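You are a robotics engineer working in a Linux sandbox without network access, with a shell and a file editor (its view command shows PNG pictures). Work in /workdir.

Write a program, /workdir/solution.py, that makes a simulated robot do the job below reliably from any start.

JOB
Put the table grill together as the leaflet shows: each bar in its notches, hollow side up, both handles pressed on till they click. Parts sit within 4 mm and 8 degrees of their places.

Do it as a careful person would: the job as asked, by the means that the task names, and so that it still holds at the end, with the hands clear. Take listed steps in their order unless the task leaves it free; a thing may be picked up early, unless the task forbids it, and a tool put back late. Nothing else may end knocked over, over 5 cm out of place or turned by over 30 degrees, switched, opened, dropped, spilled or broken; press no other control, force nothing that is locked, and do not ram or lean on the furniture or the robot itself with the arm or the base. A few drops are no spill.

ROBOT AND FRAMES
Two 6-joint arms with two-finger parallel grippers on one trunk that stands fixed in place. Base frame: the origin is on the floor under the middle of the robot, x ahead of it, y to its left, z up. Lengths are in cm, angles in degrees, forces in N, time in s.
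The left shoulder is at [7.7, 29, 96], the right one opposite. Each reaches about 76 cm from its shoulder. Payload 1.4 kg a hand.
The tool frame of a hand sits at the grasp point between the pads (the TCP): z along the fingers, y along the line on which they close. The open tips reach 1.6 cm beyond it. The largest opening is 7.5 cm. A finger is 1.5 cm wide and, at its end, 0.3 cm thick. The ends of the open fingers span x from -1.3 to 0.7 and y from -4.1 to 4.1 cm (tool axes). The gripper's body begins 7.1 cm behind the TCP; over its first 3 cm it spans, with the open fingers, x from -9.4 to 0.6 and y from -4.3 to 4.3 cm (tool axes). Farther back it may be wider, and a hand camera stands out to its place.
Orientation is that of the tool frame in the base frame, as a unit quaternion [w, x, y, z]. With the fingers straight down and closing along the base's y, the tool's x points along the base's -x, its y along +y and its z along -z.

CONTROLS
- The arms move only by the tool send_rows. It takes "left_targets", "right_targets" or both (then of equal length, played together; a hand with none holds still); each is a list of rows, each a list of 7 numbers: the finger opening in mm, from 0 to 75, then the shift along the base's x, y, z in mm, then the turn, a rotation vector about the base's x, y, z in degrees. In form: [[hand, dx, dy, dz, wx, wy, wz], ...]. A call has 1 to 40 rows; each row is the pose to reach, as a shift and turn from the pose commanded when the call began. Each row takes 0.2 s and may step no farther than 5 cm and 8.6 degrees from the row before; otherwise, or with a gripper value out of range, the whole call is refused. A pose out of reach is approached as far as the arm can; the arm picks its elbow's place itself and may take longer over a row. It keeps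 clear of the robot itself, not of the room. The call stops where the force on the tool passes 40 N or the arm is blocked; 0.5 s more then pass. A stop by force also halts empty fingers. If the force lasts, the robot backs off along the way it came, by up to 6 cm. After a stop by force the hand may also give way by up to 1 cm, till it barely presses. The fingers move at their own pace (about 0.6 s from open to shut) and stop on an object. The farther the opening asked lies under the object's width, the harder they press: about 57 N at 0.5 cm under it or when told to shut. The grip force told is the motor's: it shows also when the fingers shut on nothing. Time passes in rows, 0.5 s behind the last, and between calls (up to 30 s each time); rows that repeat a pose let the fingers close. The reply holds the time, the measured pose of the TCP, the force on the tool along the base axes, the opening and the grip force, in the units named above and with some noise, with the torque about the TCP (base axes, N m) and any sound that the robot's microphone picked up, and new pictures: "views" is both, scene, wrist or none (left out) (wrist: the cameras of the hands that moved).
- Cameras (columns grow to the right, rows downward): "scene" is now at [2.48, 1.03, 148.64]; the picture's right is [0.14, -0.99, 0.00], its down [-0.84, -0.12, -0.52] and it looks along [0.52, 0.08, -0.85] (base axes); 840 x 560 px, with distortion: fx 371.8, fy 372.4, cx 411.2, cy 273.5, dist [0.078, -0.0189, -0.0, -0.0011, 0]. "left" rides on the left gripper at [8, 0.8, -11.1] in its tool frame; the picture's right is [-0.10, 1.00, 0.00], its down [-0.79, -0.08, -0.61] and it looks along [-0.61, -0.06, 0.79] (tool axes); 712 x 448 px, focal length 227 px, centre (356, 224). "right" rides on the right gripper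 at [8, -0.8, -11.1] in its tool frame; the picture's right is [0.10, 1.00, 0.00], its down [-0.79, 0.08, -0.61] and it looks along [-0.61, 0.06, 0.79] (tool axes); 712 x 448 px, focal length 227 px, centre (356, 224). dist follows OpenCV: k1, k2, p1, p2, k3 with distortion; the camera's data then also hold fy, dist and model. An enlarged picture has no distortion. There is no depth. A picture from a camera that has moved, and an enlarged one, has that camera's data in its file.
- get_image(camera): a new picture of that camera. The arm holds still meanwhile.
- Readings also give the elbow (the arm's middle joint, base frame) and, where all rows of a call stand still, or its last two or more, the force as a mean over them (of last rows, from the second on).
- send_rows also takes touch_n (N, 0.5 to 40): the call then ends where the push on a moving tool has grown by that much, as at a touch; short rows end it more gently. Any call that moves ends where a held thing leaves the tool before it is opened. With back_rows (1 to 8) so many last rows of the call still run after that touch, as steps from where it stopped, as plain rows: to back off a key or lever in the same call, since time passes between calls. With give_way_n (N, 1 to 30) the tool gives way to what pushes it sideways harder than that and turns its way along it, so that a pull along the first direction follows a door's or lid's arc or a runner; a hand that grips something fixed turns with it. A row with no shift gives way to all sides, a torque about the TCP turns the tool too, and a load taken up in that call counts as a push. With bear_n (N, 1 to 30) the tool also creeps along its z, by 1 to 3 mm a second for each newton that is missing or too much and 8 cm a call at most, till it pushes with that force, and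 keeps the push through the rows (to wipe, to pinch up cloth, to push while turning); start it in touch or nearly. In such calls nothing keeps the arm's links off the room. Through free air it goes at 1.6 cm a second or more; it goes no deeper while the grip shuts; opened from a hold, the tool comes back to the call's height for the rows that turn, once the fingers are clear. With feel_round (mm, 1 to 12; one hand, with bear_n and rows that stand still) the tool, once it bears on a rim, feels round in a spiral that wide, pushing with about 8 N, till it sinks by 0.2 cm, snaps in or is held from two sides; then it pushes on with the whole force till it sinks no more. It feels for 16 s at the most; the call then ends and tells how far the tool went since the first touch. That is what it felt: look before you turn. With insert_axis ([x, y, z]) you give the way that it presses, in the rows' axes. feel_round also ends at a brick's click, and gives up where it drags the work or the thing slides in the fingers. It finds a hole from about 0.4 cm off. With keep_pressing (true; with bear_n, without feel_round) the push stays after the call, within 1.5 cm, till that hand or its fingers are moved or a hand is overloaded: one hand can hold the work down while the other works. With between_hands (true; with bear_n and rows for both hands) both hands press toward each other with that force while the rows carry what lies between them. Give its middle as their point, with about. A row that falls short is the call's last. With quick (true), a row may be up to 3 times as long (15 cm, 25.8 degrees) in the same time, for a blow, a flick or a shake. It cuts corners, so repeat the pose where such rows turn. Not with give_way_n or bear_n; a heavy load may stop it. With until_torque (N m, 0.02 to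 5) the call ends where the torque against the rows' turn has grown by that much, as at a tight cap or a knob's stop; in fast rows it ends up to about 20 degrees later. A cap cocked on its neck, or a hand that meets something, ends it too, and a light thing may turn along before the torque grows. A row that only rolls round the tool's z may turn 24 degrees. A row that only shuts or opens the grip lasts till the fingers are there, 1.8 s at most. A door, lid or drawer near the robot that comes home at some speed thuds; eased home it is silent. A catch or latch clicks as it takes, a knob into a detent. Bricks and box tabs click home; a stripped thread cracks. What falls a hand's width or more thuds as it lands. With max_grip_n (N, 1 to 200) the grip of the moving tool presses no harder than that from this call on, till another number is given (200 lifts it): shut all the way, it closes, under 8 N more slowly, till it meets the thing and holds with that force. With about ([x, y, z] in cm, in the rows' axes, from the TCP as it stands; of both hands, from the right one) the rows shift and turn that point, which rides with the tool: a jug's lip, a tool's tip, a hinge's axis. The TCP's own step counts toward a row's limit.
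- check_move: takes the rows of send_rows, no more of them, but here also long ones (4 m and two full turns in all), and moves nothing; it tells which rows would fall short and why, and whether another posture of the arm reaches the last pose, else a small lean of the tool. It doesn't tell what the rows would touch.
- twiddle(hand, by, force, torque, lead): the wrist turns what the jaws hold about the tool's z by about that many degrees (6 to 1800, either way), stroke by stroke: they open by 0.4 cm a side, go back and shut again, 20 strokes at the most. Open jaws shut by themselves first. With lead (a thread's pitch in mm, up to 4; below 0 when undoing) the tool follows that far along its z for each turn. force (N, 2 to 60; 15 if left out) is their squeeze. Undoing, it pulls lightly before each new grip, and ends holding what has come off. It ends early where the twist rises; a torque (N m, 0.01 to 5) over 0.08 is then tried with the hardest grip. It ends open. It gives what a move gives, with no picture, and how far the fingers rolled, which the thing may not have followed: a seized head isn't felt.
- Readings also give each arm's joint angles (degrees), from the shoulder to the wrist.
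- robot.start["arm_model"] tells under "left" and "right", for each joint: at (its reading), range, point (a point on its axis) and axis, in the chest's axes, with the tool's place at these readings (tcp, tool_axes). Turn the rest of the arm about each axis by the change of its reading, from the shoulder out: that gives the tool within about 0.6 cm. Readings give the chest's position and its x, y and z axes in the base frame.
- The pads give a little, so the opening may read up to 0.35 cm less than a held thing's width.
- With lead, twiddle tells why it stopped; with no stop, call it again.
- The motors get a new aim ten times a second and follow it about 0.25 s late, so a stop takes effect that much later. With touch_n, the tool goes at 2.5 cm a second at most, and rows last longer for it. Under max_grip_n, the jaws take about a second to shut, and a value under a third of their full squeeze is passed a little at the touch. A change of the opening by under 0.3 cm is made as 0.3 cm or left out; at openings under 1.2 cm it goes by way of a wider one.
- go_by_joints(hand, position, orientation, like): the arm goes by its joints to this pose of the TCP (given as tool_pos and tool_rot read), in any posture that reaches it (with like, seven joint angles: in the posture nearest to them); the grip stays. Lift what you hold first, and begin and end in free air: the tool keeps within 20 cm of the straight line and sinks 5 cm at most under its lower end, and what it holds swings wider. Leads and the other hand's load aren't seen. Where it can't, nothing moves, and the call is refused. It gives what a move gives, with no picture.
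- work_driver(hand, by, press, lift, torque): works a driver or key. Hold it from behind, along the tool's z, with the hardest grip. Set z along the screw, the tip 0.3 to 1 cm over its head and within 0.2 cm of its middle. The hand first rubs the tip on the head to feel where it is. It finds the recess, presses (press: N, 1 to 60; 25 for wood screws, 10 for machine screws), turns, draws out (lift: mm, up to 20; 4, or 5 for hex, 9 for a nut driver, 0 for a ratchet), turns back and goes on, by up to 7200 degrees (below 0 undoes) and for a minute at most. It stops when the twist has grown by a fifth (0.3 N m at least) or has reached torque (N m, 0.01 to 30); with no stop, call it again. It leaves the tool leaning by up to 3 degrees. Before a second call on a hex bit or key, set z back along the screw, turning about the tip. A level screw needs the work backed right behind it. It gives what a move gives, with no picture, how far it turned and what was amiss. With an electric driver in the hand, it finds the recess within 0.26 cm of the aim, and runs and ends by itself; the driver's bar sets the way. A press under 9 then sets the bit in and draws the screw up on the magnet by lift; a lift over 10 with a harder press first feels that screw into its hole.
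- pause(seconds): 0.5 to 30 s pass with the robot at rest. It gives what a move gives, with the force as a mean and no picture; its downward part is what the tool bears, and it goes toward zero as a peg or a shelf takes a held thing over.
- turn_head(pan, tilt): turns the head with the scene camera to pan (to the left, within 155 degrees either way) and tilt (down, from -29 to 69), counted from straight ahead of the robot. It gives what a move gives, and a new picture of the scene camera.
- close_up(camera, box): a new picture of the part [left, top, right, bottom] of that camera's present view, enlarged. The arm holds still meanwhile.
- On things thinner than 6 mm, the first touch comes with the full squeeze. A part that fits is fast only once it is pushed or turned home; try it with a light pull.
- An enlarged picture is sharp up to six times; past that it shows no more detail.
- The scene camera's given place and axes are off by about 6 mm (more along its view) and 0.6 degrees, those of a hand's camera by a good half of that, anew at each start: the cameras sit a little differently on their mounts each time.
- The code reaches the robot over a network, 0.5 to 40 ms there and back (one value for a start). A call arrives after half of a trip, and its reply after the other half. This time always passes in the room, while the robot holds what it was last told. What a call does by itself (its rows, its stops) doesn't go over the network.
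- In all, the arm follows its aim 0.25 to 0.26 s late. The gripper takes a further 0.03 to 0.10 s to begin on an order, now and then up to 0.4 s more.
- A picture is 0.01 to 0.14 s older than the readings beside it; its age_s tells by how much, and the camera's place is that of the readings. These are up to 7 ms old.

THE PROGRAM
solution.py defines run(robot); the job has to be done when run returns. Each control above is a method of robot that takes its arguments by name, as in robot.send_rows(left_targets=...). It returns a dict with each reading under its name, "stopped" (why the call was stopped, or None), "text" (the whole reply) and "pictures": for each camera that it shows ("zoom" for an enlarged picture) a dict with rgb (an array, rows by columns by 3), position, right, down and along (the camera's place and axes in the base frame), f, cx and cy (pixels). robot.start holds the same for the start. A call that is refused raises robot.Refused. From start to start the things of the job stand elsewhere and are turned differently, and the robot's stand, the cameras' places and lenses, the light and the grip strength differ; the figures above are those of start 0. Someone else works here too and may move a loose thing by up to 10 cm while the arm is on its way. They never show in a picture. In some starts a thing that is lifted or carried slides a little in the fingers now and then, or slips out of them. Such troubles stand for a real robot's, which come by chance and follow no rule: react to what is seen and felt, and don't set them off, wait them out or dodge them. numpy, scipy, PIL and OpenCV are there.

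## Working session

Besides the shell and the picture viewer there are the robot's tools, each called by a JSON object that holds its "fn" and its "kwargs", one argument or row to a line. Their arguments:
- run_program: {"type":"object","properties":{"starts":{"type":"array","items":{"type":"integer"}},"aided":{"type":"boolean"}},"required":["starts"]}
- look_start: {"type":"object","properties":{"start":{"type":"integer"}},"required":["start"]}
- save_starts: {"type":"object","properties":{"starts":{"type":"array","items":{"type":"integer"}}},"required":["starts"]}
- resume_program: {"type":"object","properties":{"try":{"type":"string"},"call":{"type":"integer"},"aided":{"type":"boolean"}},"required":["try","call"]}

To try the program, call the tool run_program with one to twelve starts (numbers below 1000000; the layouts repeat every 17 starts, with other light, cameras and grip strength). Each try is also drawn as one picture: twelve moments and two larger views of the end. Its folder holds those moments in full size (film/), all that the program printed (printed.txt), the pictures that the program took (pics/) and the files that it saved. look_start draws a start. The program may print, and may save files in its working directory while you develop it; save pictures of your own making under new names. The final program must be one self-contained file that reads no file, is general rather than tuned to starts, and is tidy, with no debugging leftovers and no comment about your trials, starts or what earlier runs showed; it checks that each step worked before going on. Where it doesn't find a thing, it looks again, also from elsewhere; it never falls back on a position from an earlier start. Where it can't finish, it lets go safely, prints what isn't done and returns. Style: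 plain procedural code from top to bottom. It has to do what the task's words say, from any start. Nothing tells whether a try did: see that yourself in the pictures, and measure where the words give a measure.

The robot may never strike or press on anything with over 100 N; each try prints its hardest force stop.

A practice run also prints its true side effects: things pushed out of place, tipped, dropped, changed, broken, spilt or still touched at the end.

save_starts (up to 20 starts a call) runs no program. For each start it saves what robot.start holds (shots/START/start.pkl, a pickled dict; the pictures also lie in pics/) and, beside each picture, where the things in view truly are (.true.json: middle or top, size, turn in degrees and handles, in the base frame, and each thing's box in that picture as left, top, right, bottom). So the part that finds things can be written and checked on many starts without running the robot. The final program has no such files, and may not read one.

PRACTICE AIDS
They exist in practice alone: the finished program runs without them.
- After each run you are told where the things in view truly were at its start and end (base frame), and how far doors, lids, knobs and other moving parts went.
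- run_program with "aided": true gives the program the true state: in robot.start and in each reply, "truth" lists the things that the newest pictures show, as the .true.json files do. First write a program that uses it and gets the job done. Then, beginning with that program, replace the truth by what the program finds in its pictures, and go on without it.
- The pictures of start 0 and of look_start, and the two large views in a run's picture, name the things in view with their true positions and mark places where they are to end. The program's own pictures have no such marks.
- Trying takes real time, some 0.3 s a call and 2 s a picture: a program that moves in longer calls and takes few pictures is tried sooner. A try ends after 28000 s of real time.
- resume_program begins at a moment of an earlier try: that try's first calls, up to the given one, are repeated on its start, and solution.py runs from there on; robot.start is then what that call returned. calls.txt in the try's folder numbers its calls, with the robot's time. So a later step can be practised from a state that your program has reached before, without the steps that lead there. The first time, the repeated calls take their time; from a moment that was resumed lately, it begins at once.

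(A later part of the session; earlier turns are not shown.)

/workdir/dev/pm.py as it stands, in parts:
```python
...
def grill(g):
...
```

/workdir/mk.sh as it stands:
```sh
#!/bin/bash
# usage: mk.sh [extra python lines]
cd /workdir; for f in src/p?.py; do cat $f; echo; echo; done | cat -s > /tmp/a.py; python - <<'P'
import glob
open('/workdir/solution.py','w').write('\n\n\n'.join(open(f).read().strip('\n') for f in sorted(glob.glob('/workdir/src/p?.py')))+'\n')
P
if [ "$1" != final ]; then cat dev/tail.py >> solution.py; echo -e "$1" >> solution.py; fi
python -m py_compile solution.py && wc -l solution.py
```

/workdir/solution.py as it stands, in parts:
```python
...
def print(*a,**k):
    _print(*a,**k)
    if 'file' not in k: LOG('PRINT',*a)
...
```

{"fn": "resume_program", "kwargs": {
  "try": "050_start103",
  "call": 197
}}

```text
start 103: the program ran to its end; ended at 541 s after 69 calls; force stops 0; side effects: none; picture: runs/054_start103/film.png
truly, at the start (base frame, cm): table grill middle [56.7, 10.3, 79.2], turned -88.0 degrees; ash pan middle [61.0, 40.4, 75.1], turned -85.0 degrees; coal grate middle [65.1, -22.0, 75.1], turned -68.0 degrees; grease cup middle [41.3, 2.7, 75.8], turned -82.0 degrees; grease gutter middle [34.6, 4.8, 74.8], turned -93.0 degrees; grill bar middle [42.5, 30.0, 75.0], turned -90.0 degrees; grill bar middle [43.2, 35.0, 75.0], turned -87.0 degrees; grill bar middle [42.4, 44.5, 75.0], turned 111.0 degrees; grill bar middle [42.2, -10.4, 75.0], turned -88.0 degrees; grill bar middle [40.2, -17.9, 75.0], turned -102.0 degrees; grill bar middle [43.5, -30.9, 75.0], turned 93.0 degrees; wooden handle middle [38.4, 22.0, 75.5], turned -87.0 degrees; wooden handle middle [40.8, 13.8, 75.5], turned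 120.0 degrees; long mixer tube middle [40.0, -37.0, 77.7], turned -90.0 degrees; short mixer tube middle [38.0, -45.0, 76.5], turned -90.0 degrees; long mixer tube middle [47.0, -42.0, 77.7], turned -90.0 degrees
truly, at the end (base frame, cm): table grill middle [56.7, 10.3, 79.2], turned -88.0 degrees; ash pan middle [59.1, 10.4, 79.0], turned -87.0 degrees; coal grate middle [59.1, 10.4, 81.5], turned -88.0 degrees; grease cup middle [48.8, 10.1, 78.8], turned 7.0 degrees; grease gutter middle [49.9, 10.0, 82.0], turned -88.0 degrees; grill bar middle [42.5, 30.0, 75.0], turned -90.0 degrees; grill bar middle [43.2, 35.0, 75.0], turned -87.0 degrees; grill bar middle [42.4, 44.5, 75.0], turned 111.0 degrees; grill bar middle [42.2, -10.4, 75.0], turned -88.0 degrees; grill bar middle [40.2, -17.9, 75.0], turned -102.0 degrees; grill bar middle [59.5, 1.4, 84.1], turned 92.0 degrees; wooden handle middle [38.4, 22.0, 75.5], turned -87.0 degrees; wooden handle middle [40.8, 13.8, 75.5], turned 120.0 degrees; brass jet middle [38.0, -59.0, 75.1], turned -90.0 degrees; brass jet middle [38.0, -53.0, 75.1], turned -90.0 degrees; brass jet middle [38.0, -65.0, 75.1], turned -90.0 degrees
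the right arm fell short
```

```bash
cd /workdir; grep -E "PLAN|PRINT|travel|SITS|LOWER|fingers|=== " runs/054_start103/log.txt | cut -c1-170; ./mk.sh final; awk 'length>120' solution.py; cp -r src src_old12
```

```text
 789  421    travel (44.0 16.9 96.0 y-10 t15 l0) [-0.03 -0.05  0.02  0.03  0.03 -0.22] q [19. 25. 78. 62. 92.  9.] L13.8:2.0
 809  430    travel (19.6 59.9 101.3 y65 t15 l-1) [ 0.09  0.23  0.17  0.43 -0.17  0.18] q [-65.  10.  86.  70.  90.  -0.] L13.8:2.0
 837  440    travel (44.0 -7.1 96.0 y10 t15 l0) [-0.41 -0.19 -0.01 -0.35  0.8   0.04] q [31. 36. 61. 68. 95. 20.] L13.8:2.0
 863  451    travel (20.1 -59.9 101.1 y-65 t11 l1) [ 0.09 -0.27  0.07 -0.53 -0.09 -0.06] q [-65.  10.  85.  70.  90.  -0.] L13.8:2.0
 887  454 === slot 4 bar call 26 168 MB
 902  454 PLAN bar 7.7 right (34.9 -34.9 76.4 y1 t38 l1) (56.6 0.7 85.5 y2 t38 l0) 
 917  467 PRINT the right arm fell short
 929  474    travel (20.1 -59.9 101.1 y-65 t11 l1) [ 0.02 -0.09  0.08 -0.22 -0.24 -0.02] q [-65.  10.  85.  70.  90.   0.] L13.8:2.0
 945  476 === slot 4 bar call 37 190 MB
 957  476 PLAN bar 8.6 right (35.0 -35.1 76.4 y1 t38 l1) (56.7 0.6 85.5 y2 t38 l0) 
 973  489    travel (34.2 -35.1 81.4 y1 t38 l1) [-0.   -0.07 -0.05 -0.16 -0.17 -0.08] q [-12.  -3. 155. -13.  82. -10.] L13.8:2.0
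 995  499   fingers 0 1.95 57.0
1035  512    travel (56.7 0.6 88.9 y2 t37 l0) [ 0.05 -0.01  0.44  0.36 -0.26  0.02] q [ 36.  59.  41.  45. 111.  28.] L13.5:1.1 L15.0:2.0
1061  520   LOWER True bar [0. 0.] [-0.   -0.05  0.13 -1.11  1.02 -0.11]
1064  522   fingers 2.6 2.55 0.0
1074  526   SITS True 61 bar est [-0.16 -9.03  9.11] tilt 0 0.68 0.68 0.68
1090  538    travel (20.0 -59.8 101.1 y-64 t11 l1) [ 0.11 -0.17  0.05 -0.45 -0.22 -0.21] q [-65.  10.  85.  70.  90.  -0.] L14.5:2.0
1631 solution.py
```

{"fn": "run_program", "kwargs": {
  "starts": [110,111,112,113,114,115,116,117,118,120]
}}

```text
start 110: the program ran to its end; ended at 1001 s after 512 calls; force stops 0; side effects: none; picture: runs/055_start110/film.png
truly, at the start (base frame, cm): table grill middle [55.2, 10.4, 79.2], turned -89.0 degrees; ash pan middle [59.6, 41.7, 75.1], turned -94.0 degrees; coal grate middle [62.7, -24.3, 75.1], turned -71.0 degrees; grease cup middle [37.7, -30.8, 75.8], turned -175.0 degrees; grease gutter middle [36.6, 5.1, 74.8], turned -75.0 degrees; grill bar middle [41.5, 29.5, 75.0], turned -90.0 degrees; grill bar middle [41.5, 34.5, 75.0], turned -90.0 degrees; grill bar middle [36.3, 47.3, 75.0], turned 1.0 degrees; grill bar middle [40.1, -9.6, 75.0], turned -89.0 degrees; grill bar middle [40.9, -15.8, 75.0], turned -90.0 degrees; grill bar middle [41.5, -19.5, 75.0], turned -90.0 degrees; wooden handle middle [36.8, 20.4, 75.5], turned -168.0 degrees; wooden handle middle [42.7, 41.2, 75.5], turned -139.0 degrees; long mixer tube middle [40.0, -37.0, 77.7], turned -90.0 degrees
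truly, at the end (base frame, cm): table grill middle [55.2, 10.4, 79.2], turned -89.0 degrees; ash pan middle [57.6, 10.4, 79.0], turned -89.0 degrees; coal grate middle [57.6, 10.5, 81.5], turned -89.0 degrees; grease cup middle [47.4, 10.2, 78.8], turned -103.0 degrees; grease gutter middle [48.1, 10.4, 82.0], turned -89.0 degrees; grill bar middle [57.5, 12.2, 84.1], turned -89.0 degrees; grill bar middle [57.3, 15.8, 84.1], turned -89.0 degrees; grill bar middle [57.3, 19.4, 84.1], turned -89.0 degrees; grill bar middle [57.5, 8.6, 84.1], turned -89.0 degrees; grill bar middle [57.5, 5.0, 84.1], turned -89.0 degrees; grill bar middle [57.6, 1.4, 84.1], turned -89.0 degrees; wooden handle middle [57.9, -3.9, 83.7], turned -104.0 degrees; wooden handle middle [57.4, 24.7, 83.7], turned 130.0 degrees; brass jet middle [38.0, -59.0, 75.1], turned -90.0 degrees; brass jet middle [38.0, -65.0, 75.1], turned -90.0 degrees; brass jet middle [38.0, -53.0, 75.1], turned -90.0 degrees
the gutter is no longer where it was
the bar does not sit as it should
the right arm stopped in row 20 (right hand): the arm was blocked; the commanded pose is now the measured one

start 111: the program ran to its end; ended at 990 s after 499 calls; force stops 0; side effects: none; picture: runs/055_start111/film.png
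truly, at the start (base frame, cm): table grill middle [55.1, 5.0, 79.2], turned -90.0 degrees; ash pan middle [61.3, 36.9, 75.1], turned -79.0 degrees; coal grate middle [69.1, -23.7, 75.1], turned -173.0 degrees; grease cup middle [38.8, 2.9, 75.8], turned -156.0 degrees; grease gutter middle [31.2, 0.6, 74.8], turned -89.0 degrees; grill bar middle [41.5, 24.5, 75.0], turned -90.0 degrees; grill bar middle [39.3, 28.1, 75.0], turned -90.0 degrees; grill bar middle [40.2, 35.5, 75.0], turned -68.0 degrees; grill bar middle [41.7, -14.8, 75.0], turned -97.0 degrees; grill bar middle [39.4, -20.3, 75.0], turned -94.0 degrees; grill bar middle [41.8, -29.6, 75.0], turned -81.0 degrees; wooden handle middle [41.7, 20.1, 75.5], turned -173.0 degrees; wooden handle middle [39.0, 12.6, 75.5], turned -156.0 degrees; long mixer tube middle [40.0, -42.0, 77.7], turned -90.0 degrees
truly, at the end (base frame, cm): table grill middle [55.1, 5.0, 79.2], turned -90.0 degrees; ash pan middle [57.5, 4.9, 79.0], turned -90.0 degrees; coal grate middle [57.5, 5.0, 81.5], turned -90.0 degrees; grease cup middle [47.1, 5.0, 78.8], turned -70.0 degrees; grease gutter middle [48.0, 5.1, 82.0], turned -90.0 degrees; grill bar middle [57.3, 6.8, 84.1], turned -90.0 degrees; grill bar middle [57.3, 10.4, 84.1], turned -90.0 degrees; grill bar middle [57.3, 14.0, 84.1], turned -90.0 degrees; grill bar middle [57.3, 3.2, 84.1], turned -90.0 degrees; grill bar middle [57.3, -0.4, 84.1], turned -90.0 degrees; grill bar middle [57.3, -4.0, 84.1], turned -90.0 degrees; wooden handle middle [57.5, 19.3, 83.7], turned 120.0 degrees; wooden handle middle [57.5, -9.3, 83.7], turned -132.0 degrees; brass jet middle [38.0, -58.0, 75.1], turned -90.0 degrees; brass jet middle [38.0, -64.0, 75.1], turned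 -90.0 degrees; short mixer tube middle [38.0, -50.0, 76.5], turned -90.0 degrees

start 112: the program ran to its end; ended at 1037 s after 525 calls; force stops 0; side effects: none; picture: runs/055_start112/film.png
truly, at the start (base frame, cm): table grill middle [59.6, -3.5, 79.2], turned -91.0 degrees; ash pan middle [66.5, 26.0, 75.1], turned -91.0 degrees; coal grate middle [76.3, -32.9, 75.1], turned -6.0 degrees; grease cup middle [44.5, -4.0, 75.8], turned 44.0 degrees; grease gutter middle [37.2, 0.7, 74.8], turned -97.0 degrees; grill bar middle [48.9, 33.6, 75.0], turned -77.0 degrees; grill bar middle [45.4, 19.9, 75.0], turned -91.0 degrees; grill bar middle [48.8, 24.6, 75.0], turned -85.0 degrees; grill bar middle [49.8, -25.2, 75.0], turned -87.0 degrees; grill bar middle [46.5, -29.5, 75.0], turned -90.0 degrees; grill bar middle [48.8, -38.0, 75.0], turned -82.0 degrees; wooden handle middle [43.3, 15.3, 75.5], turned -29.0 degrees; wooden handle middle [41.0, -16.5, 75.5], turned 162.0 degrees; long mixer tube middle [45.0, -52.0, 77.7], turned -90.0 degrees
truly, at the end (base frame, cm): table grill middle [59.6, -3.5, 79.2], turned -91.0 degrees; ash pan middle [62.2, -3.5, 79.0], turned -93.0 degrees; coal grate middle [62.0, -3.5, 81.5], turned -92.0 degrees; grease cup middle [51.8, -3.4, 78.8], turned 16.0 degrees; grease gutter middle [52.8, -3.4, 82.0], turned -92.0 degrees; grill bar middle [62.1, 5.4, 84.1], turned -91.0 degrees; grill bar middle [61.9, -1.8, 84.1], turned -91.0 degrees; grill bar middle [62.0, 1.8, 84.1], turned -91.0 degrees; grill bar middle [61.8, -5.4, 84.1], turned -91.0 degrees; grill bar middle [61.6, -12.6, 84.1], turned -91.0 degrees; grill bar middle [61.8, -9.0, 84.1], turned -91.0 degrees;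 wooden handle middle [62.4, 10.7, 83.7], turned 100.0 degrees; wooden handle middle [61.7, -17.9, 83.7], turned -133.0 degrees; short mixer tube middle [43.0, -60.0, 76.5], turned -90.0 degrees; long mixer tube middle [45.0, -52.0, 77.7], turned -90.0 degrees; brass jet middle [43.0, -68.0, 75.1], turned -90.0 degrees
the bar slipped out of the fingers

start 113: the program ran to its end; ended at 916 s after 472 calls; force stops 0; side effects: none; picture: runs/055_start113/film.png
truly, at the start (base frame, cm): table grill middle [60.1, 5.0, 79.2], turned -90.0 degrees; ash pan middle [64.2, 33.3, 75.1], turned -89.0 degrees; coal grate middle [67.7, -25.1, 75.1], turned 86.0 degrees; grease cup middle [46.1, 9.6, 75.8], turned 180.0 degrees; grease gutter middle [40.2, 7.2, 74.8], turned -91.0 degrees; grill bar middle [46.7, 25.0, 75.0], turned -87.0 degrees; grill bar middle [46.4, 30.7, 75.0], turned -91.0 degrees; grill bar middle [46.5, 34.5, 75.0], turned -90.0 degrees; grill bar middle [45.5, -14.8, 75.0], turned -89.0 degrees; grill bar middle [46.3, -22.0, 75.0], turned -84.0 degrees; grill bar middle [45.2, -30.7, 75.0], turned 67.0 degrees; wooden handle middle [51.6, 46.5, 75.5], turned -8.0 degrees; wooden handle middle [38.8, 44.4, 75.5], turned 106.0 degrees; long mixer tube middle [45.0, -42.0, 77.7], turned -90.0 degrees; short mixer tube middle [43.0, -50.0, 76.5], turned -90.0 degrees; long mixer tube middle [52.0, -47.0, 77.7], turned -90.0 degrees
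truly, at the end (base frame, cm): table grill middle [60.1, 5.0, 79.2], turned -90.0 degrees; ash pan middle [62.5, 4.9, 79.0], turned -90.0 degrees; coal grate middle [62.4, 4.9, 81.5], turned 90.0 degrees; grease cup middle [52.2, 5.1, 78.8], turned -155.0 degrees; grease gutter middle [53.1, 5.1, 82.0], turned -90.0 degrees; grill bar middle [62.3, 6.8, 84.1], turned -90.0 degrees; grill bar middle [62.3, 10.4, 84.1], turned -90.0 degrees; grill bar middle [62.3, 14.0, 84.1], turned -90.0 degrees; grill bar middle [62.3, 3.2, 84.1], turned -90.0 degrees; grill bar middle [62.4, -0.4, 84.1], turned -90.0 degrees; grill bar middle [62.3, -4.0, 84.1], turned 90.0 degrees; wooden handle middle [62.5, 19.3, 83.7], turned 113.0 degrees; wooden handle middle [62.5, -9.3, 83.7], turned -134.0 degrees; brass jet middle [43.0, -58.0, 75.1], turned -90.0 degrees; short mixer tube middle [43.0, -50.0, 76.5], turned -90.0 degrees; brass jet middle [43.0, -64.0, 75.1], turned -90.0 degrees

start 114: the program ran to its end; ended at 833 s after 428 calls; force stops 0; side effects: none; picture: runs/055_start114/film.png
truly, at the start (base frame, cm): table grill middle [56.4, 4.8, 79.2], turned -94.0 degrees; ash pan middle [61.6, 33.7, 75.1], turned -94.0 degrees; coal grate middle [68.7, -30.1, 75.1], turned -80.0 degrees; grease cup middle [41.1, -10.3, 75.8], turned -82.0 degrees; grease gutter middle [31.6, 10.1, 74.8], turned 80.0 degrees; grill bar middle [41.5, 24.5, 75.0], turned -90.0 degrees; grill bar middle [42.5, 30.0, 75.0], turned -95.0 degrees; grill bar middle [40.4, 35.9, 75.0], turned -93.0 degrees; grill bar middle [48.5, -35.7, 75.0], turned 91.0 degrees; grill bar middle [43.4, -16.4, 75.0], turned -98.0 degrees; grill bar middle [43.2, -27.3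, 75.0], turned -66.0 degrees; wooden handle middle [46.1, 45.2, 75.5], turned 53.0 degrees; wooden handle middle [41.0, 1.6, 75.5], turned -69.0 degrees; long mixer tube middle [40.0, -42.0, 77.7], turned -90.0 degrees; short mixer tube middle [38.0, -50.0, 76.5], turned -90.0 degrees; long mixer tube middle [47.0, -47.0, 77.7], turned -90.0 degrees
truly, at the end (base frame, cm): table grill middle [56.4, 4.8, 79.2], turned -94.0 degrees; ash pan middle [58.8, 4.7, 79.0], turned -94.0 degrees; coal grate middle [58.9, 4.7, 81.5], turned -94.0 degrees; grease cup middle [48.5, 5.4, 78.8], turned -18.0 degrees; grease gutter middle [49.6, 5.2, 82.0], turned 86.0 degrees; grill bar middle [58.8, 6.5, 84.1], turned -94.0 degrees; grill bar middle [59.0, 10.1, 84.1], turned -94.0 degrees; grill bar middle [59.2, 13.6, 84.1], turned -94.0 degrees; grill bar middle [58.2, -4.3, 84.1], turned 86.0 degrees; grill bar middle [58.6, 2.9, 84.1], turned -94.0 degrees; grill bar middle [58.4, -0.7, 84.1], turned -94.0 degrees; wooden handle middle [59.7, 18.9, 83.7], turned 95.0 degrees; wooden handle middle [57.9, -9.6, 83.7], turned -122.0 degrees; brass jet middle [38.0, -58.0, 75.1], turned -90.0 degrees; short mixer tube middle [38.0, -50.0, 76.5], turned -90.0 degrees; brass jet middle [38.0, -64.0, 75.1], turned -90.0 degrees
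the right arm stopped in row 20 (right hand): the arm was blocked; the commanded pose is now the measured one

start 115: the program ran to its end; ended at 1064 s after 562 calls; force stops 0; side effects: none; picture: runs/055_start115/film.png
truly, at the start (base frame, cm): table grill middle [60.0, 0.0, 79.2], turned -90.0 degrees; ash pan middle [65.6, 27.9, 75.1], turned -83.0 degrees; coal grate middle [77.3, -31.8, 75.1], turned 88.0 degrees; grease cup middle [54.3, -38.9, 75.8], turned 134.0 degrees; grease gutter middle [38.3, -4.1, 74.8], turned -96.0 degrees; grill bar middle [45.9, 20.0, 75.0], turned -86.0 degrees; grill bar middle [44.5, 28.0, 75.0], turned -98.0 degrees; grill bar middle [50.7, 41.5, 75.0], turned -92.0 degrees; grill bar middle [44.4, -20.3, 75.0], turned -87.0 degrees; grill bar middle [46.2, -24.7, 75.0], turned -88.0 degrees; grill bar middle [53.8, -31.0, 75.0], turned -90.0 degrees; wooden handle middle [45.1, -1.4, 75.5], turned -167.0 degrees; wooden handle middle [37.8, 12.3, 75.5], turned -130.0 degrees; long mixer tube middle [45.0, -47.0, 77.7], turned -90.0 degrees; short mixer tube middle [43.0, -55.0, 76.5], turned -90.0 degrees; brass jet middle [43.0, -63.0, 75.1], turned -90.0 degrees
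truly, at the end (base frame, cm): table grill middle [60.0, 0.0, 79.2], turned -90.0 degrees; ash pan middle [62.4, 0.0, 79.0], turned -91.0 degrees; coal grate middle [62.4, 0.1, 81.5], turned 89.0 degrees; grease cup middle [52.2, -0.1, 78.8], turned 125.0 degrees; grease gutter middle [53.0, -0.2, 82.0], turned -90.0 degrees; grill bar middle [62.3, 1.8, 84.1], turned -90.0 degrees; grill bar middle [62.3, 5.4, 84.1], turned -90.0 degrees; grill bar middle [62.3, 9.0, 84.1], turned -90.0 degrees; grill bar middle [62.4, -1.8, 84.1], turned -90.0 degrees; grill bar middle [62.3, -5.4, 84.1], turned -90.0 degrees; grill bar middle [62.4, -9.0, 84.1], turned -90.0 degrees; wooden handle middle [62.5, -14.3, 83.7], turned -104.0 degrees; wooden handle middle [62.5, 14.3, 83.7], turned 131.0 degrees; short mixer tube middle [43.0, -55.0, 76.5], turned -90.0 degrees; brass jet middle [43.0, -63.0, 75.1], turned -90.0 degrees; brass jet middle [43.0, -69.0, 75.1], turned -90.0 degrees
the grate does not sit as it should

start 116: the program ran to its end; ended at 1219 s after 605 calls; force stops 0; side effects: none; picture: runs/055_start116/film.png
truly, at the start (base frame, cm): table grill middle [59.5, 14.4, 79.2], turned -90.0 degrees; ash pan middle [67.5, 45.1, 75.1], turned -92.0 degrees; coal grate middle [77.8, -13.9, 75.1], turned 173.0 degrees; grease cup middle [44.8, 11.7, 75.8], turned 9.0 degrees; grease gutter middle [38.6, 15.1, 74.8], turned -91.0 degrees; grill bar middle [46.4, 53.1, 75.0], turned 117.0 degrees; grill bar middle [46.6, 40.1, 75.0], turned -86.0 degrees; grill bar middle [46.5, 44.5, 75.0], turned -90.0 degrees; grill bar middle [49.5, -5.8, 75.0], turned -91.0 degrees; grill bar middle [55.3, -14.2, 75.0], turned -89.0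 degrees; grill bar middle [53.4, -24.2, 75.0], turned -99.0 degrees; wooden handle middle [45.0, 33.7, 75.5], turned 174.0 degrees; wooden handle middle [39.7, 0.2, 75.5], turned 173.0 degrees; short mixer tube middle [43.0, -40.0, 76.5], turned -90.0 degrees; long mixer tube middle [45.0, -32.0, 77.7], turned -90.0 degrees; brass jet middle [43.0, -48.0, 75.1], turned -90.0 degrees
truly, at the end (base frame, cm): table grill middle [59.5, 14.4, 79.2], turned -90.0 degrees; ash pan middle [62.2, 14.3, 79.0], turned -91.0 degrees; coal grate middle [61.9, 14.4, 81.5], turned -90.0 degrees; grease cup middle [51.6, 14.4, 78.8], turned 23.0 degrees; grease gutter middle [52.8, 14.3, 82.0], turned -89.0 degrees; grill bar middle [61.9, 23.4, 84.1], turned 90.0 degrees; grill bar middle [61.9, 16.2, 84.1], turned -90.0 degrees; grill bar middle [61.8, 19.8, 84.1], turned -90.0 degrees; grill bar middle [61.8, 9.0, 84.1], turned -90.0 degrees; grill bar middle [62.0, 5.4, 84.1], turned 90.0 degrees; grill bar middle [61.9, 12.6, 84.1], turned 90.0 degrees; wooden handle middle [61.9, 28.7, 83.7], turned 132.0 degrees; wooden handle middle [62.1, 0.1, 83.7], turned -127.0 degrees; brass jet middle [43.0, -60.0, 75.1], turned -90.0 degrees; brass jet middle [43.0, -54.0, 75.1], turned -90.0 degrees; brass jet middle [43.0, -48.0, 75.1], turned -90.0 degrees
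the bar is no longer where it was
the bar slipped out of the fingers
the right arm stopped in row 16 (right hand): the arm was blocked; the commanded pose is now the measured one

start 117: the program ran to its end; ended at 884 s after 445 calls; force stops 0; side effects: none; picture: runs/055_start117/film.png
truly, at the start (base frame, cm): table grill middle [56.9, 4.4, 79.2], turned -90.0 degrees; ash pan middle [62.3, 34.1, 75.1], turned -89.0 degrees; coal grate middle [69.0, -29.7, 75.1], turned -178.0 degrees; grease cup middle [40.7, -6.9, 75.8], turned 102.0 degrees; grease gutter middle [31.6, 5.5, 74.8], turned -93.0 degrees; grill bar middle [41.5, 24.5, 75.0], turned -90.0 degrees; grill bar middle [44.9, 31.6, 75.0], turned -90.0 degrees; grill bar middle [43.9, 42.0, 75.0], turned 131.0 degrees; grill bar middle [39.1, -15.2, 75.0], turned -91.0 degrees; grill bar middle [43.7, -23.4, 75.0], turned -87.0 degrees; grill bar middle [40.6, -31.5, 75.0], turned -104.0 degrees; wooden handle middle [39.8, 14.5, 75.5], turned -77.0 degrees; wooden handle middle [39.5, 4.5, 75.5], turned -27.0 degrees; long mixer tube middle [40.0, -42.0, 77.7], turned -90.0 degrees
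truly, at the end (base frame, cm): table grill middle [56.9, 4.4, 79.2], turned -90.0 degrees; ash pan middle [59.3, 4.4, 79.0], turned -90.0 degrees; coal grate middle [59.3, 4.5, 81.5], turned -90.0 degrees; grease cup middle [49.0, 4.5, 78.8], turned -178.0 degrees; grease gutter middle [50.0, 4.5, 82.0], turned -90.0 degrees; grill bar middle [59.1, 6.2, 84.1], turned -90.0 degrees; grill bar middle [59.1, 9.8, 84.1], turned -90.0 degrees; grill bar middle [59.1, 13.4, 84.1], turned 90.0 degrees; grill bar middle [59.3, 2.6, 84.1], turned -90.0 degrees; grill bar middle [59.2, -1.0, 84.1], turned -90.0 degrees; grill bar middle [59.2, -4.6, 84.1], turned -90.0 degrees; wooden handle middle [59.3, 18.7, 83.7], turned 101.0 degrees; wooden handle middle [59.4, -9.9, 83.7], turned -118.0 degrees; brass jet middle [38.0, -64.0, 75.1], turned -90.0 degrees; brass jet middle [38.0, -58.0, 75.1], turned -90.0 degrees; short mixer tube middle [38.0, -50.0, 76.5], turned -90.0 degrees

start 118: the program ran to its end; ended at 831 s after 434 calls; force stops 0; side effects: none; picture: runs/055_start118/film.png
truly, at the start (base frame, cm): table grill middle [54.9, 9.3, 79.2], turned -89.0 degrees; ash pan middle [60.6, 43.4, 75.1], turned -97.0 degrees; coal grate middle [66.0, -24.9, 75.1], turned 34.0 degrees; grease cup middle [40.0, 16.4, 75.8], turned -66.0 degrees; grease gutter middle [31.5, 8.0, 74.8], turned -91.0 degrees; grill bar middle [44.4, 29.1, 75.0], turned -90.0 degrees; grill bar middle [39.3, 33.1, 75.0], turned -89.0 degrees; grill bar middle [42.2, 45.5, 75.0], turned -27.0 degrees; grill bar middle [41.5, -9.5, 75.0], turned -90.0 degrees; grill bar middle [39.9, -16.3, 75.0], turned -98.0 degrees; grill bar middle [40.4, -28.1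, 75.0], turned 86.0 degrees; wooden handle middle [32.8, 39.8, 75.5], turned 178.0 degrees; wooden handle middle [39.3, -3.1, 75.5], turned 93.0 degrees; long mixer tube middle [40.0, -37.0, 77.7], turned -90.0 degrees
truly, at the end (base frame, cm): table grill middle [54.9, 9.3, 79.2], turned -89.0 degrees; ash pan middle [57.3, 9.4, 79.0], turned -89.0 degrees; coal grate middle [57.3, 9.4, 81.5], turned 91.0 degrees; grease cup middle [47.0, 9.2, 78.8], turned -6.0 degrees; grease gutter middle [48.1, 9.2, 82.0], turned -89.0 degrees; grill bar middle [57.1, 11.2, 84.1], turned -89.0 degrees; grill bar middle [57.0, 14.8, 84.1], turned -89.0 degrees; grill bar middle [56.9, 18.4, 84.1], turned -89.0 degrees; grill bar middle [57.2, 7.6, 84.1], turned -89.0 degrees; grill bar middle [57.3, 4.0, 84.1], turned -89.0 degrees; grill bar middle [57.3, 0.4, 84.1], turned 91.0 degrees; wooden handle middle [57.1, 23.7, 83.7], turned 131.0 degrees; wooden handle middle [57.6, -4.9, 83.7], turned -86.0 degrees; brass jet middle [38.0, -59.0, 75.1], turned -90.0 degrees; brass jet middle [38.0, -53.0, 75.1], turned -90.0 degrees; brass jet middle [38.0, -65.0, 75.1], turned -90.0 degrees

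start 120: the program ran to its end; ended at 985 s after 511 calls; force stops 0; side effects: none; picture: runs/055_start120/film.png
truly, at the start (base frame, cm): table grill middle [56.7, 10.3, 79.2], turned -88.0 degrees; ash pan middle [61.0, 40.4, 75.1], turned -85.0 degrees; coal grate middle [65.1, -22.0, 75.1], turned -68.0 degrees; grease cup middle [41.3, 2.7, 75.8], turned -82.0 degrees; grease gutter middle [34.6, 4.8, 74.8], turned -93.0 degrees; grill bar middle [42.5, 30.0, 75.0], turned -90.0 degrees; grill bar middle [43.2, 35.0, 75.0], turned -87.0 degrees; grill bar middle [42.4, 44.5, 75.0], turned 111.0 degrees; grill bar middle [42.2, -10.4, 75.0], turned -88.0 degrees; grill bar middle [40.2, -17.9, 75.0], turned -102.0 degrees; grill bar middle [43.5, -30.9, 75.0], turned 93.0 degrees; wooden handle middle [38.4, 22.0, 75.5], turned -87.0 degrees; wooden handle middle [40.8, 13.8, 75.5], turned 120.0 degrees; long mixer tube middle [40.0, -37.0, 77.7], turned -90.0 degrees; short mixer tube middle [38.0, -45.0, 76.5], turned -90.0 degrees; long mixer tube middle [47.0, -42.0, 77.7], turned -90.0 degrees
truly, at the end (base frame, cm): table grill middle [56.7, 10.3, 79.2], turned -88.0 degrees; ash pan middle [59.2, 10.3, 79.0], turned -88.0 degrees; coal grate middle [59.1, 10.3, 81.5], turned -88.0 degrees; grease cup middle [48.8, 10.0, 78.8], turned 7.0 degrees; grease gutter middle [49.8, 10.1, 82.0], turned -88.0 degrees; grill bar middle [58.9, 12.2, 84.1], turned -88.0 degrees; grill bar middle [58.7, 15.8, 84.1], turned -88.0 degrees; grill bar middle [58.7, 19.4, 84.1], turned 92.0 degrees; grill bar middle [59.0, 8.6, 84.1], turned -88.0 degrees; grill bar middle [59.2, 5.0, 84.1], turned -88.0 degrees; grill bar middle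 [59.3, 1.4, 84.1], turned 92.0 degrees; wooden handle middle [58.6, 24.7, 83.7], turned 132.0 degrees; wooden handle middle [59.7, -3.9, 83.7], turned -107.0 degrees; brass jet middle [38.0, -59.0, 75.1], turned -90.0 degrees; brass jet middle [38.0, -53.0, 75.1], turned -90.0 degrees; brass jet middle [38.0, -65.0, 75.1], turned -90.0 degrees
the grate does not sit as it should
```

```bash
cd /workdir; python - <<'P'
import numpy as np
# grill(x,y,turn); pan; grate; cup; gutter; six bars; two handles
D={110:[(55.2,10.4,-89),(57.6,10.4),(57.6,10.5),(47.4,10.2),(48.1,10.4),(57.5,12.2),(57.3,15.8),(57.3,19.4),(57.5,8.6),(57.5,5.0),(57.6,1.4),(57.9,-3.9),(57.4,24.7)],
111:[(55.1,5.0,-90),(57.5,4.9),(57.5,5.0),(47.1,5.0),(48.0,5.1),(57.3,6.8),(57.3,10.4),(57.3,14.0),(57.3,3.2),(57.3,-.4),(57.3,-4.0),(57.5,19.3),(57.5,-9.3)],
112:[(59.6,-3.5,-91),(62.2,-3.5),(62.0,-3.5),(51.8,-3.4),(52.8,-3.4),(62.1,5.4),(61.9,-1.8),(62.0,1.8),(61.8,-5.4),(61.6,-12.6),(61.8,-9.0),(62.4,10.7),(61.7,-17.9)],
113:[(60.1,5.0,-90),(62.5,4.9),(62.4,4.9),(52.2,5.1),(53.1,5.1),(62.3,6.8),(62.3,10.4),(62.3,14.0),(62.3,3.2),(62.4,-.4),(62.3,-4.0),(62.5,19.3),(62.5,-9.3)],
114:[(56.4,4.8,-94),(58.8,4.7),(58.9,4.7),(48.5,5.4),(49.6,5.2),(58.8,6.5),(59.0,10.1),(59.2,13.6),(58.2,-4.3),(58.6,2.9),(58.4,-.7),(59.7,18.9),(57.9,-9.6)],
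115:[(60.0,0.0,-90),(62.4,0.0),(62.4,.1),(52.2,-.1),(53.0,-.2),(62.3,1.8),(62.3,5.4),(62.3,9.0),(62.4,-1.8),(62.3,-5.4),(62.4,-9.0),(62.5,-14.3),(62.5,14.3)],
116:[(59.5,14.4,-90),(62.2,14.3),(61.9,14.4),(51.6,14.4),(52.8,14.3),(61.9,23.4),(61.9,16.2),(61.8,19.8),(61.8,9.0),(62.0,5.4),(61.9,12.6),(61.9,28.7),(62.1,.1)],
117:[(56.9,4.4,-90),(59.3,4.4),(59.3,4.5),(49.0,4.5),(50.0,4.5),(59.1,6.2),(59.1,9.8),(59.1,13.4),(59.3,2.6),(59.2,-1.0),(59.2,-4.6),(59.3,18.7),(59.4,-9.9)],
118:[(54.9,9.3,-89),(57.3,9.4),(57.3,9.4),(47.0,9.2),(48.1,9.2),(57.1,11.2),(57.0,14.8),(56.9,18.4),(57.2,7.6),(57.3,4.0),(57.3,.4),(57.1,23.7),(57.6,-4.9)],
120:[(56.7,10.3,-88),(59.2,10.3),(59.1,10.3),(48.8,10.0),(49.8,10.1),(58.9,12.2),(58.7,15.8),(58.7,19.4),(59.0,8.6),(59.2,5.0),(59.3,1.4),(58.6,24.7),(59.7,-3.9)]}
for s,d in D.items():
    h=np.array(sorted(d[-2:],key=lambda p:p[1]));v=(h[1]-h[0])/np.linalg.norm(h[1]-h[0]);u=np.array([v[1],-v[0]])
    c=np.array(d[0][:2])+2.45*u
    L=np.array([[(np.array(p)-c)@u,(np.array(p)-c)@v] for p in d[1:]])
    L[4:10]=L[4:10][L[4:10,1].argsort()];L[10:]=L[10:][L[10:,1].argsort()]
    W=np.array([(0,0),(0,0),(-10.3,0),(-9.36,0)]+[(0,y) for y in (np.arange(6)-2.5)*3.6]+[(0,-14.33),(0,14.33)])
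    e=10*np.linalg.norm(L-W,axis=1);print(s,'mm off: pan %.1f grate %.1f cup %.1f gutter %.1f bars %.1f handles %.1f'%(*e[:4],e[4:10].max(),e[10:].max()))
P
cmp solution.py runs/055_start110/solution.py && echo same file; grep -nE "^\s*#|  # " solution.py | cut -c1-150 | grep -iE "start|trial|run [0-9]|debug|todo"
```

```text
110 mm off: pan 0.7 grate 0.8 cup 0.8 gutter 2.3 bars 2.6 handles 0.7
111 mm off: pan 1.1 grate 0.5 cup 1.5 gutter 2.1 bars 2.5 handles 0.6
112 mm off: pan 1.6 grate 0.8 cup 1.0 gutter 1.3 bars 2.3 handles 0.7
113 mm off: pan 1.1 grate 1.8 cup 1.1 gutter 1.3 bars 2.5 handles 0.6
114 mm off: pan 0.7 grate 0.8 cup 1.2 gutter 1.0 bars 2.1 handles 0.7
115 mm off: pan 0.5 grate 1.1 cup 1.1 gutter 2.2 bars 1.5 handles 0.6
116 mm off: pan 2.8 grate 0.5 cup 0.7 gutter 2.2 bars 1.9 handles 0.7
117 mm off: pan 0.5 grate 1.0 cup 1.4 gutter 1.2 bars 2.4 handles 0.4
118 mm off: pan 0.8 grate 0.8 cup 0.6 gutter 1.1 bars 3.0 handles 0.8
120 mm off: pan 1.1 grate 1.1 cup 0.6 gutter 0.7 bars 2.4 handles 0.3
same file
```

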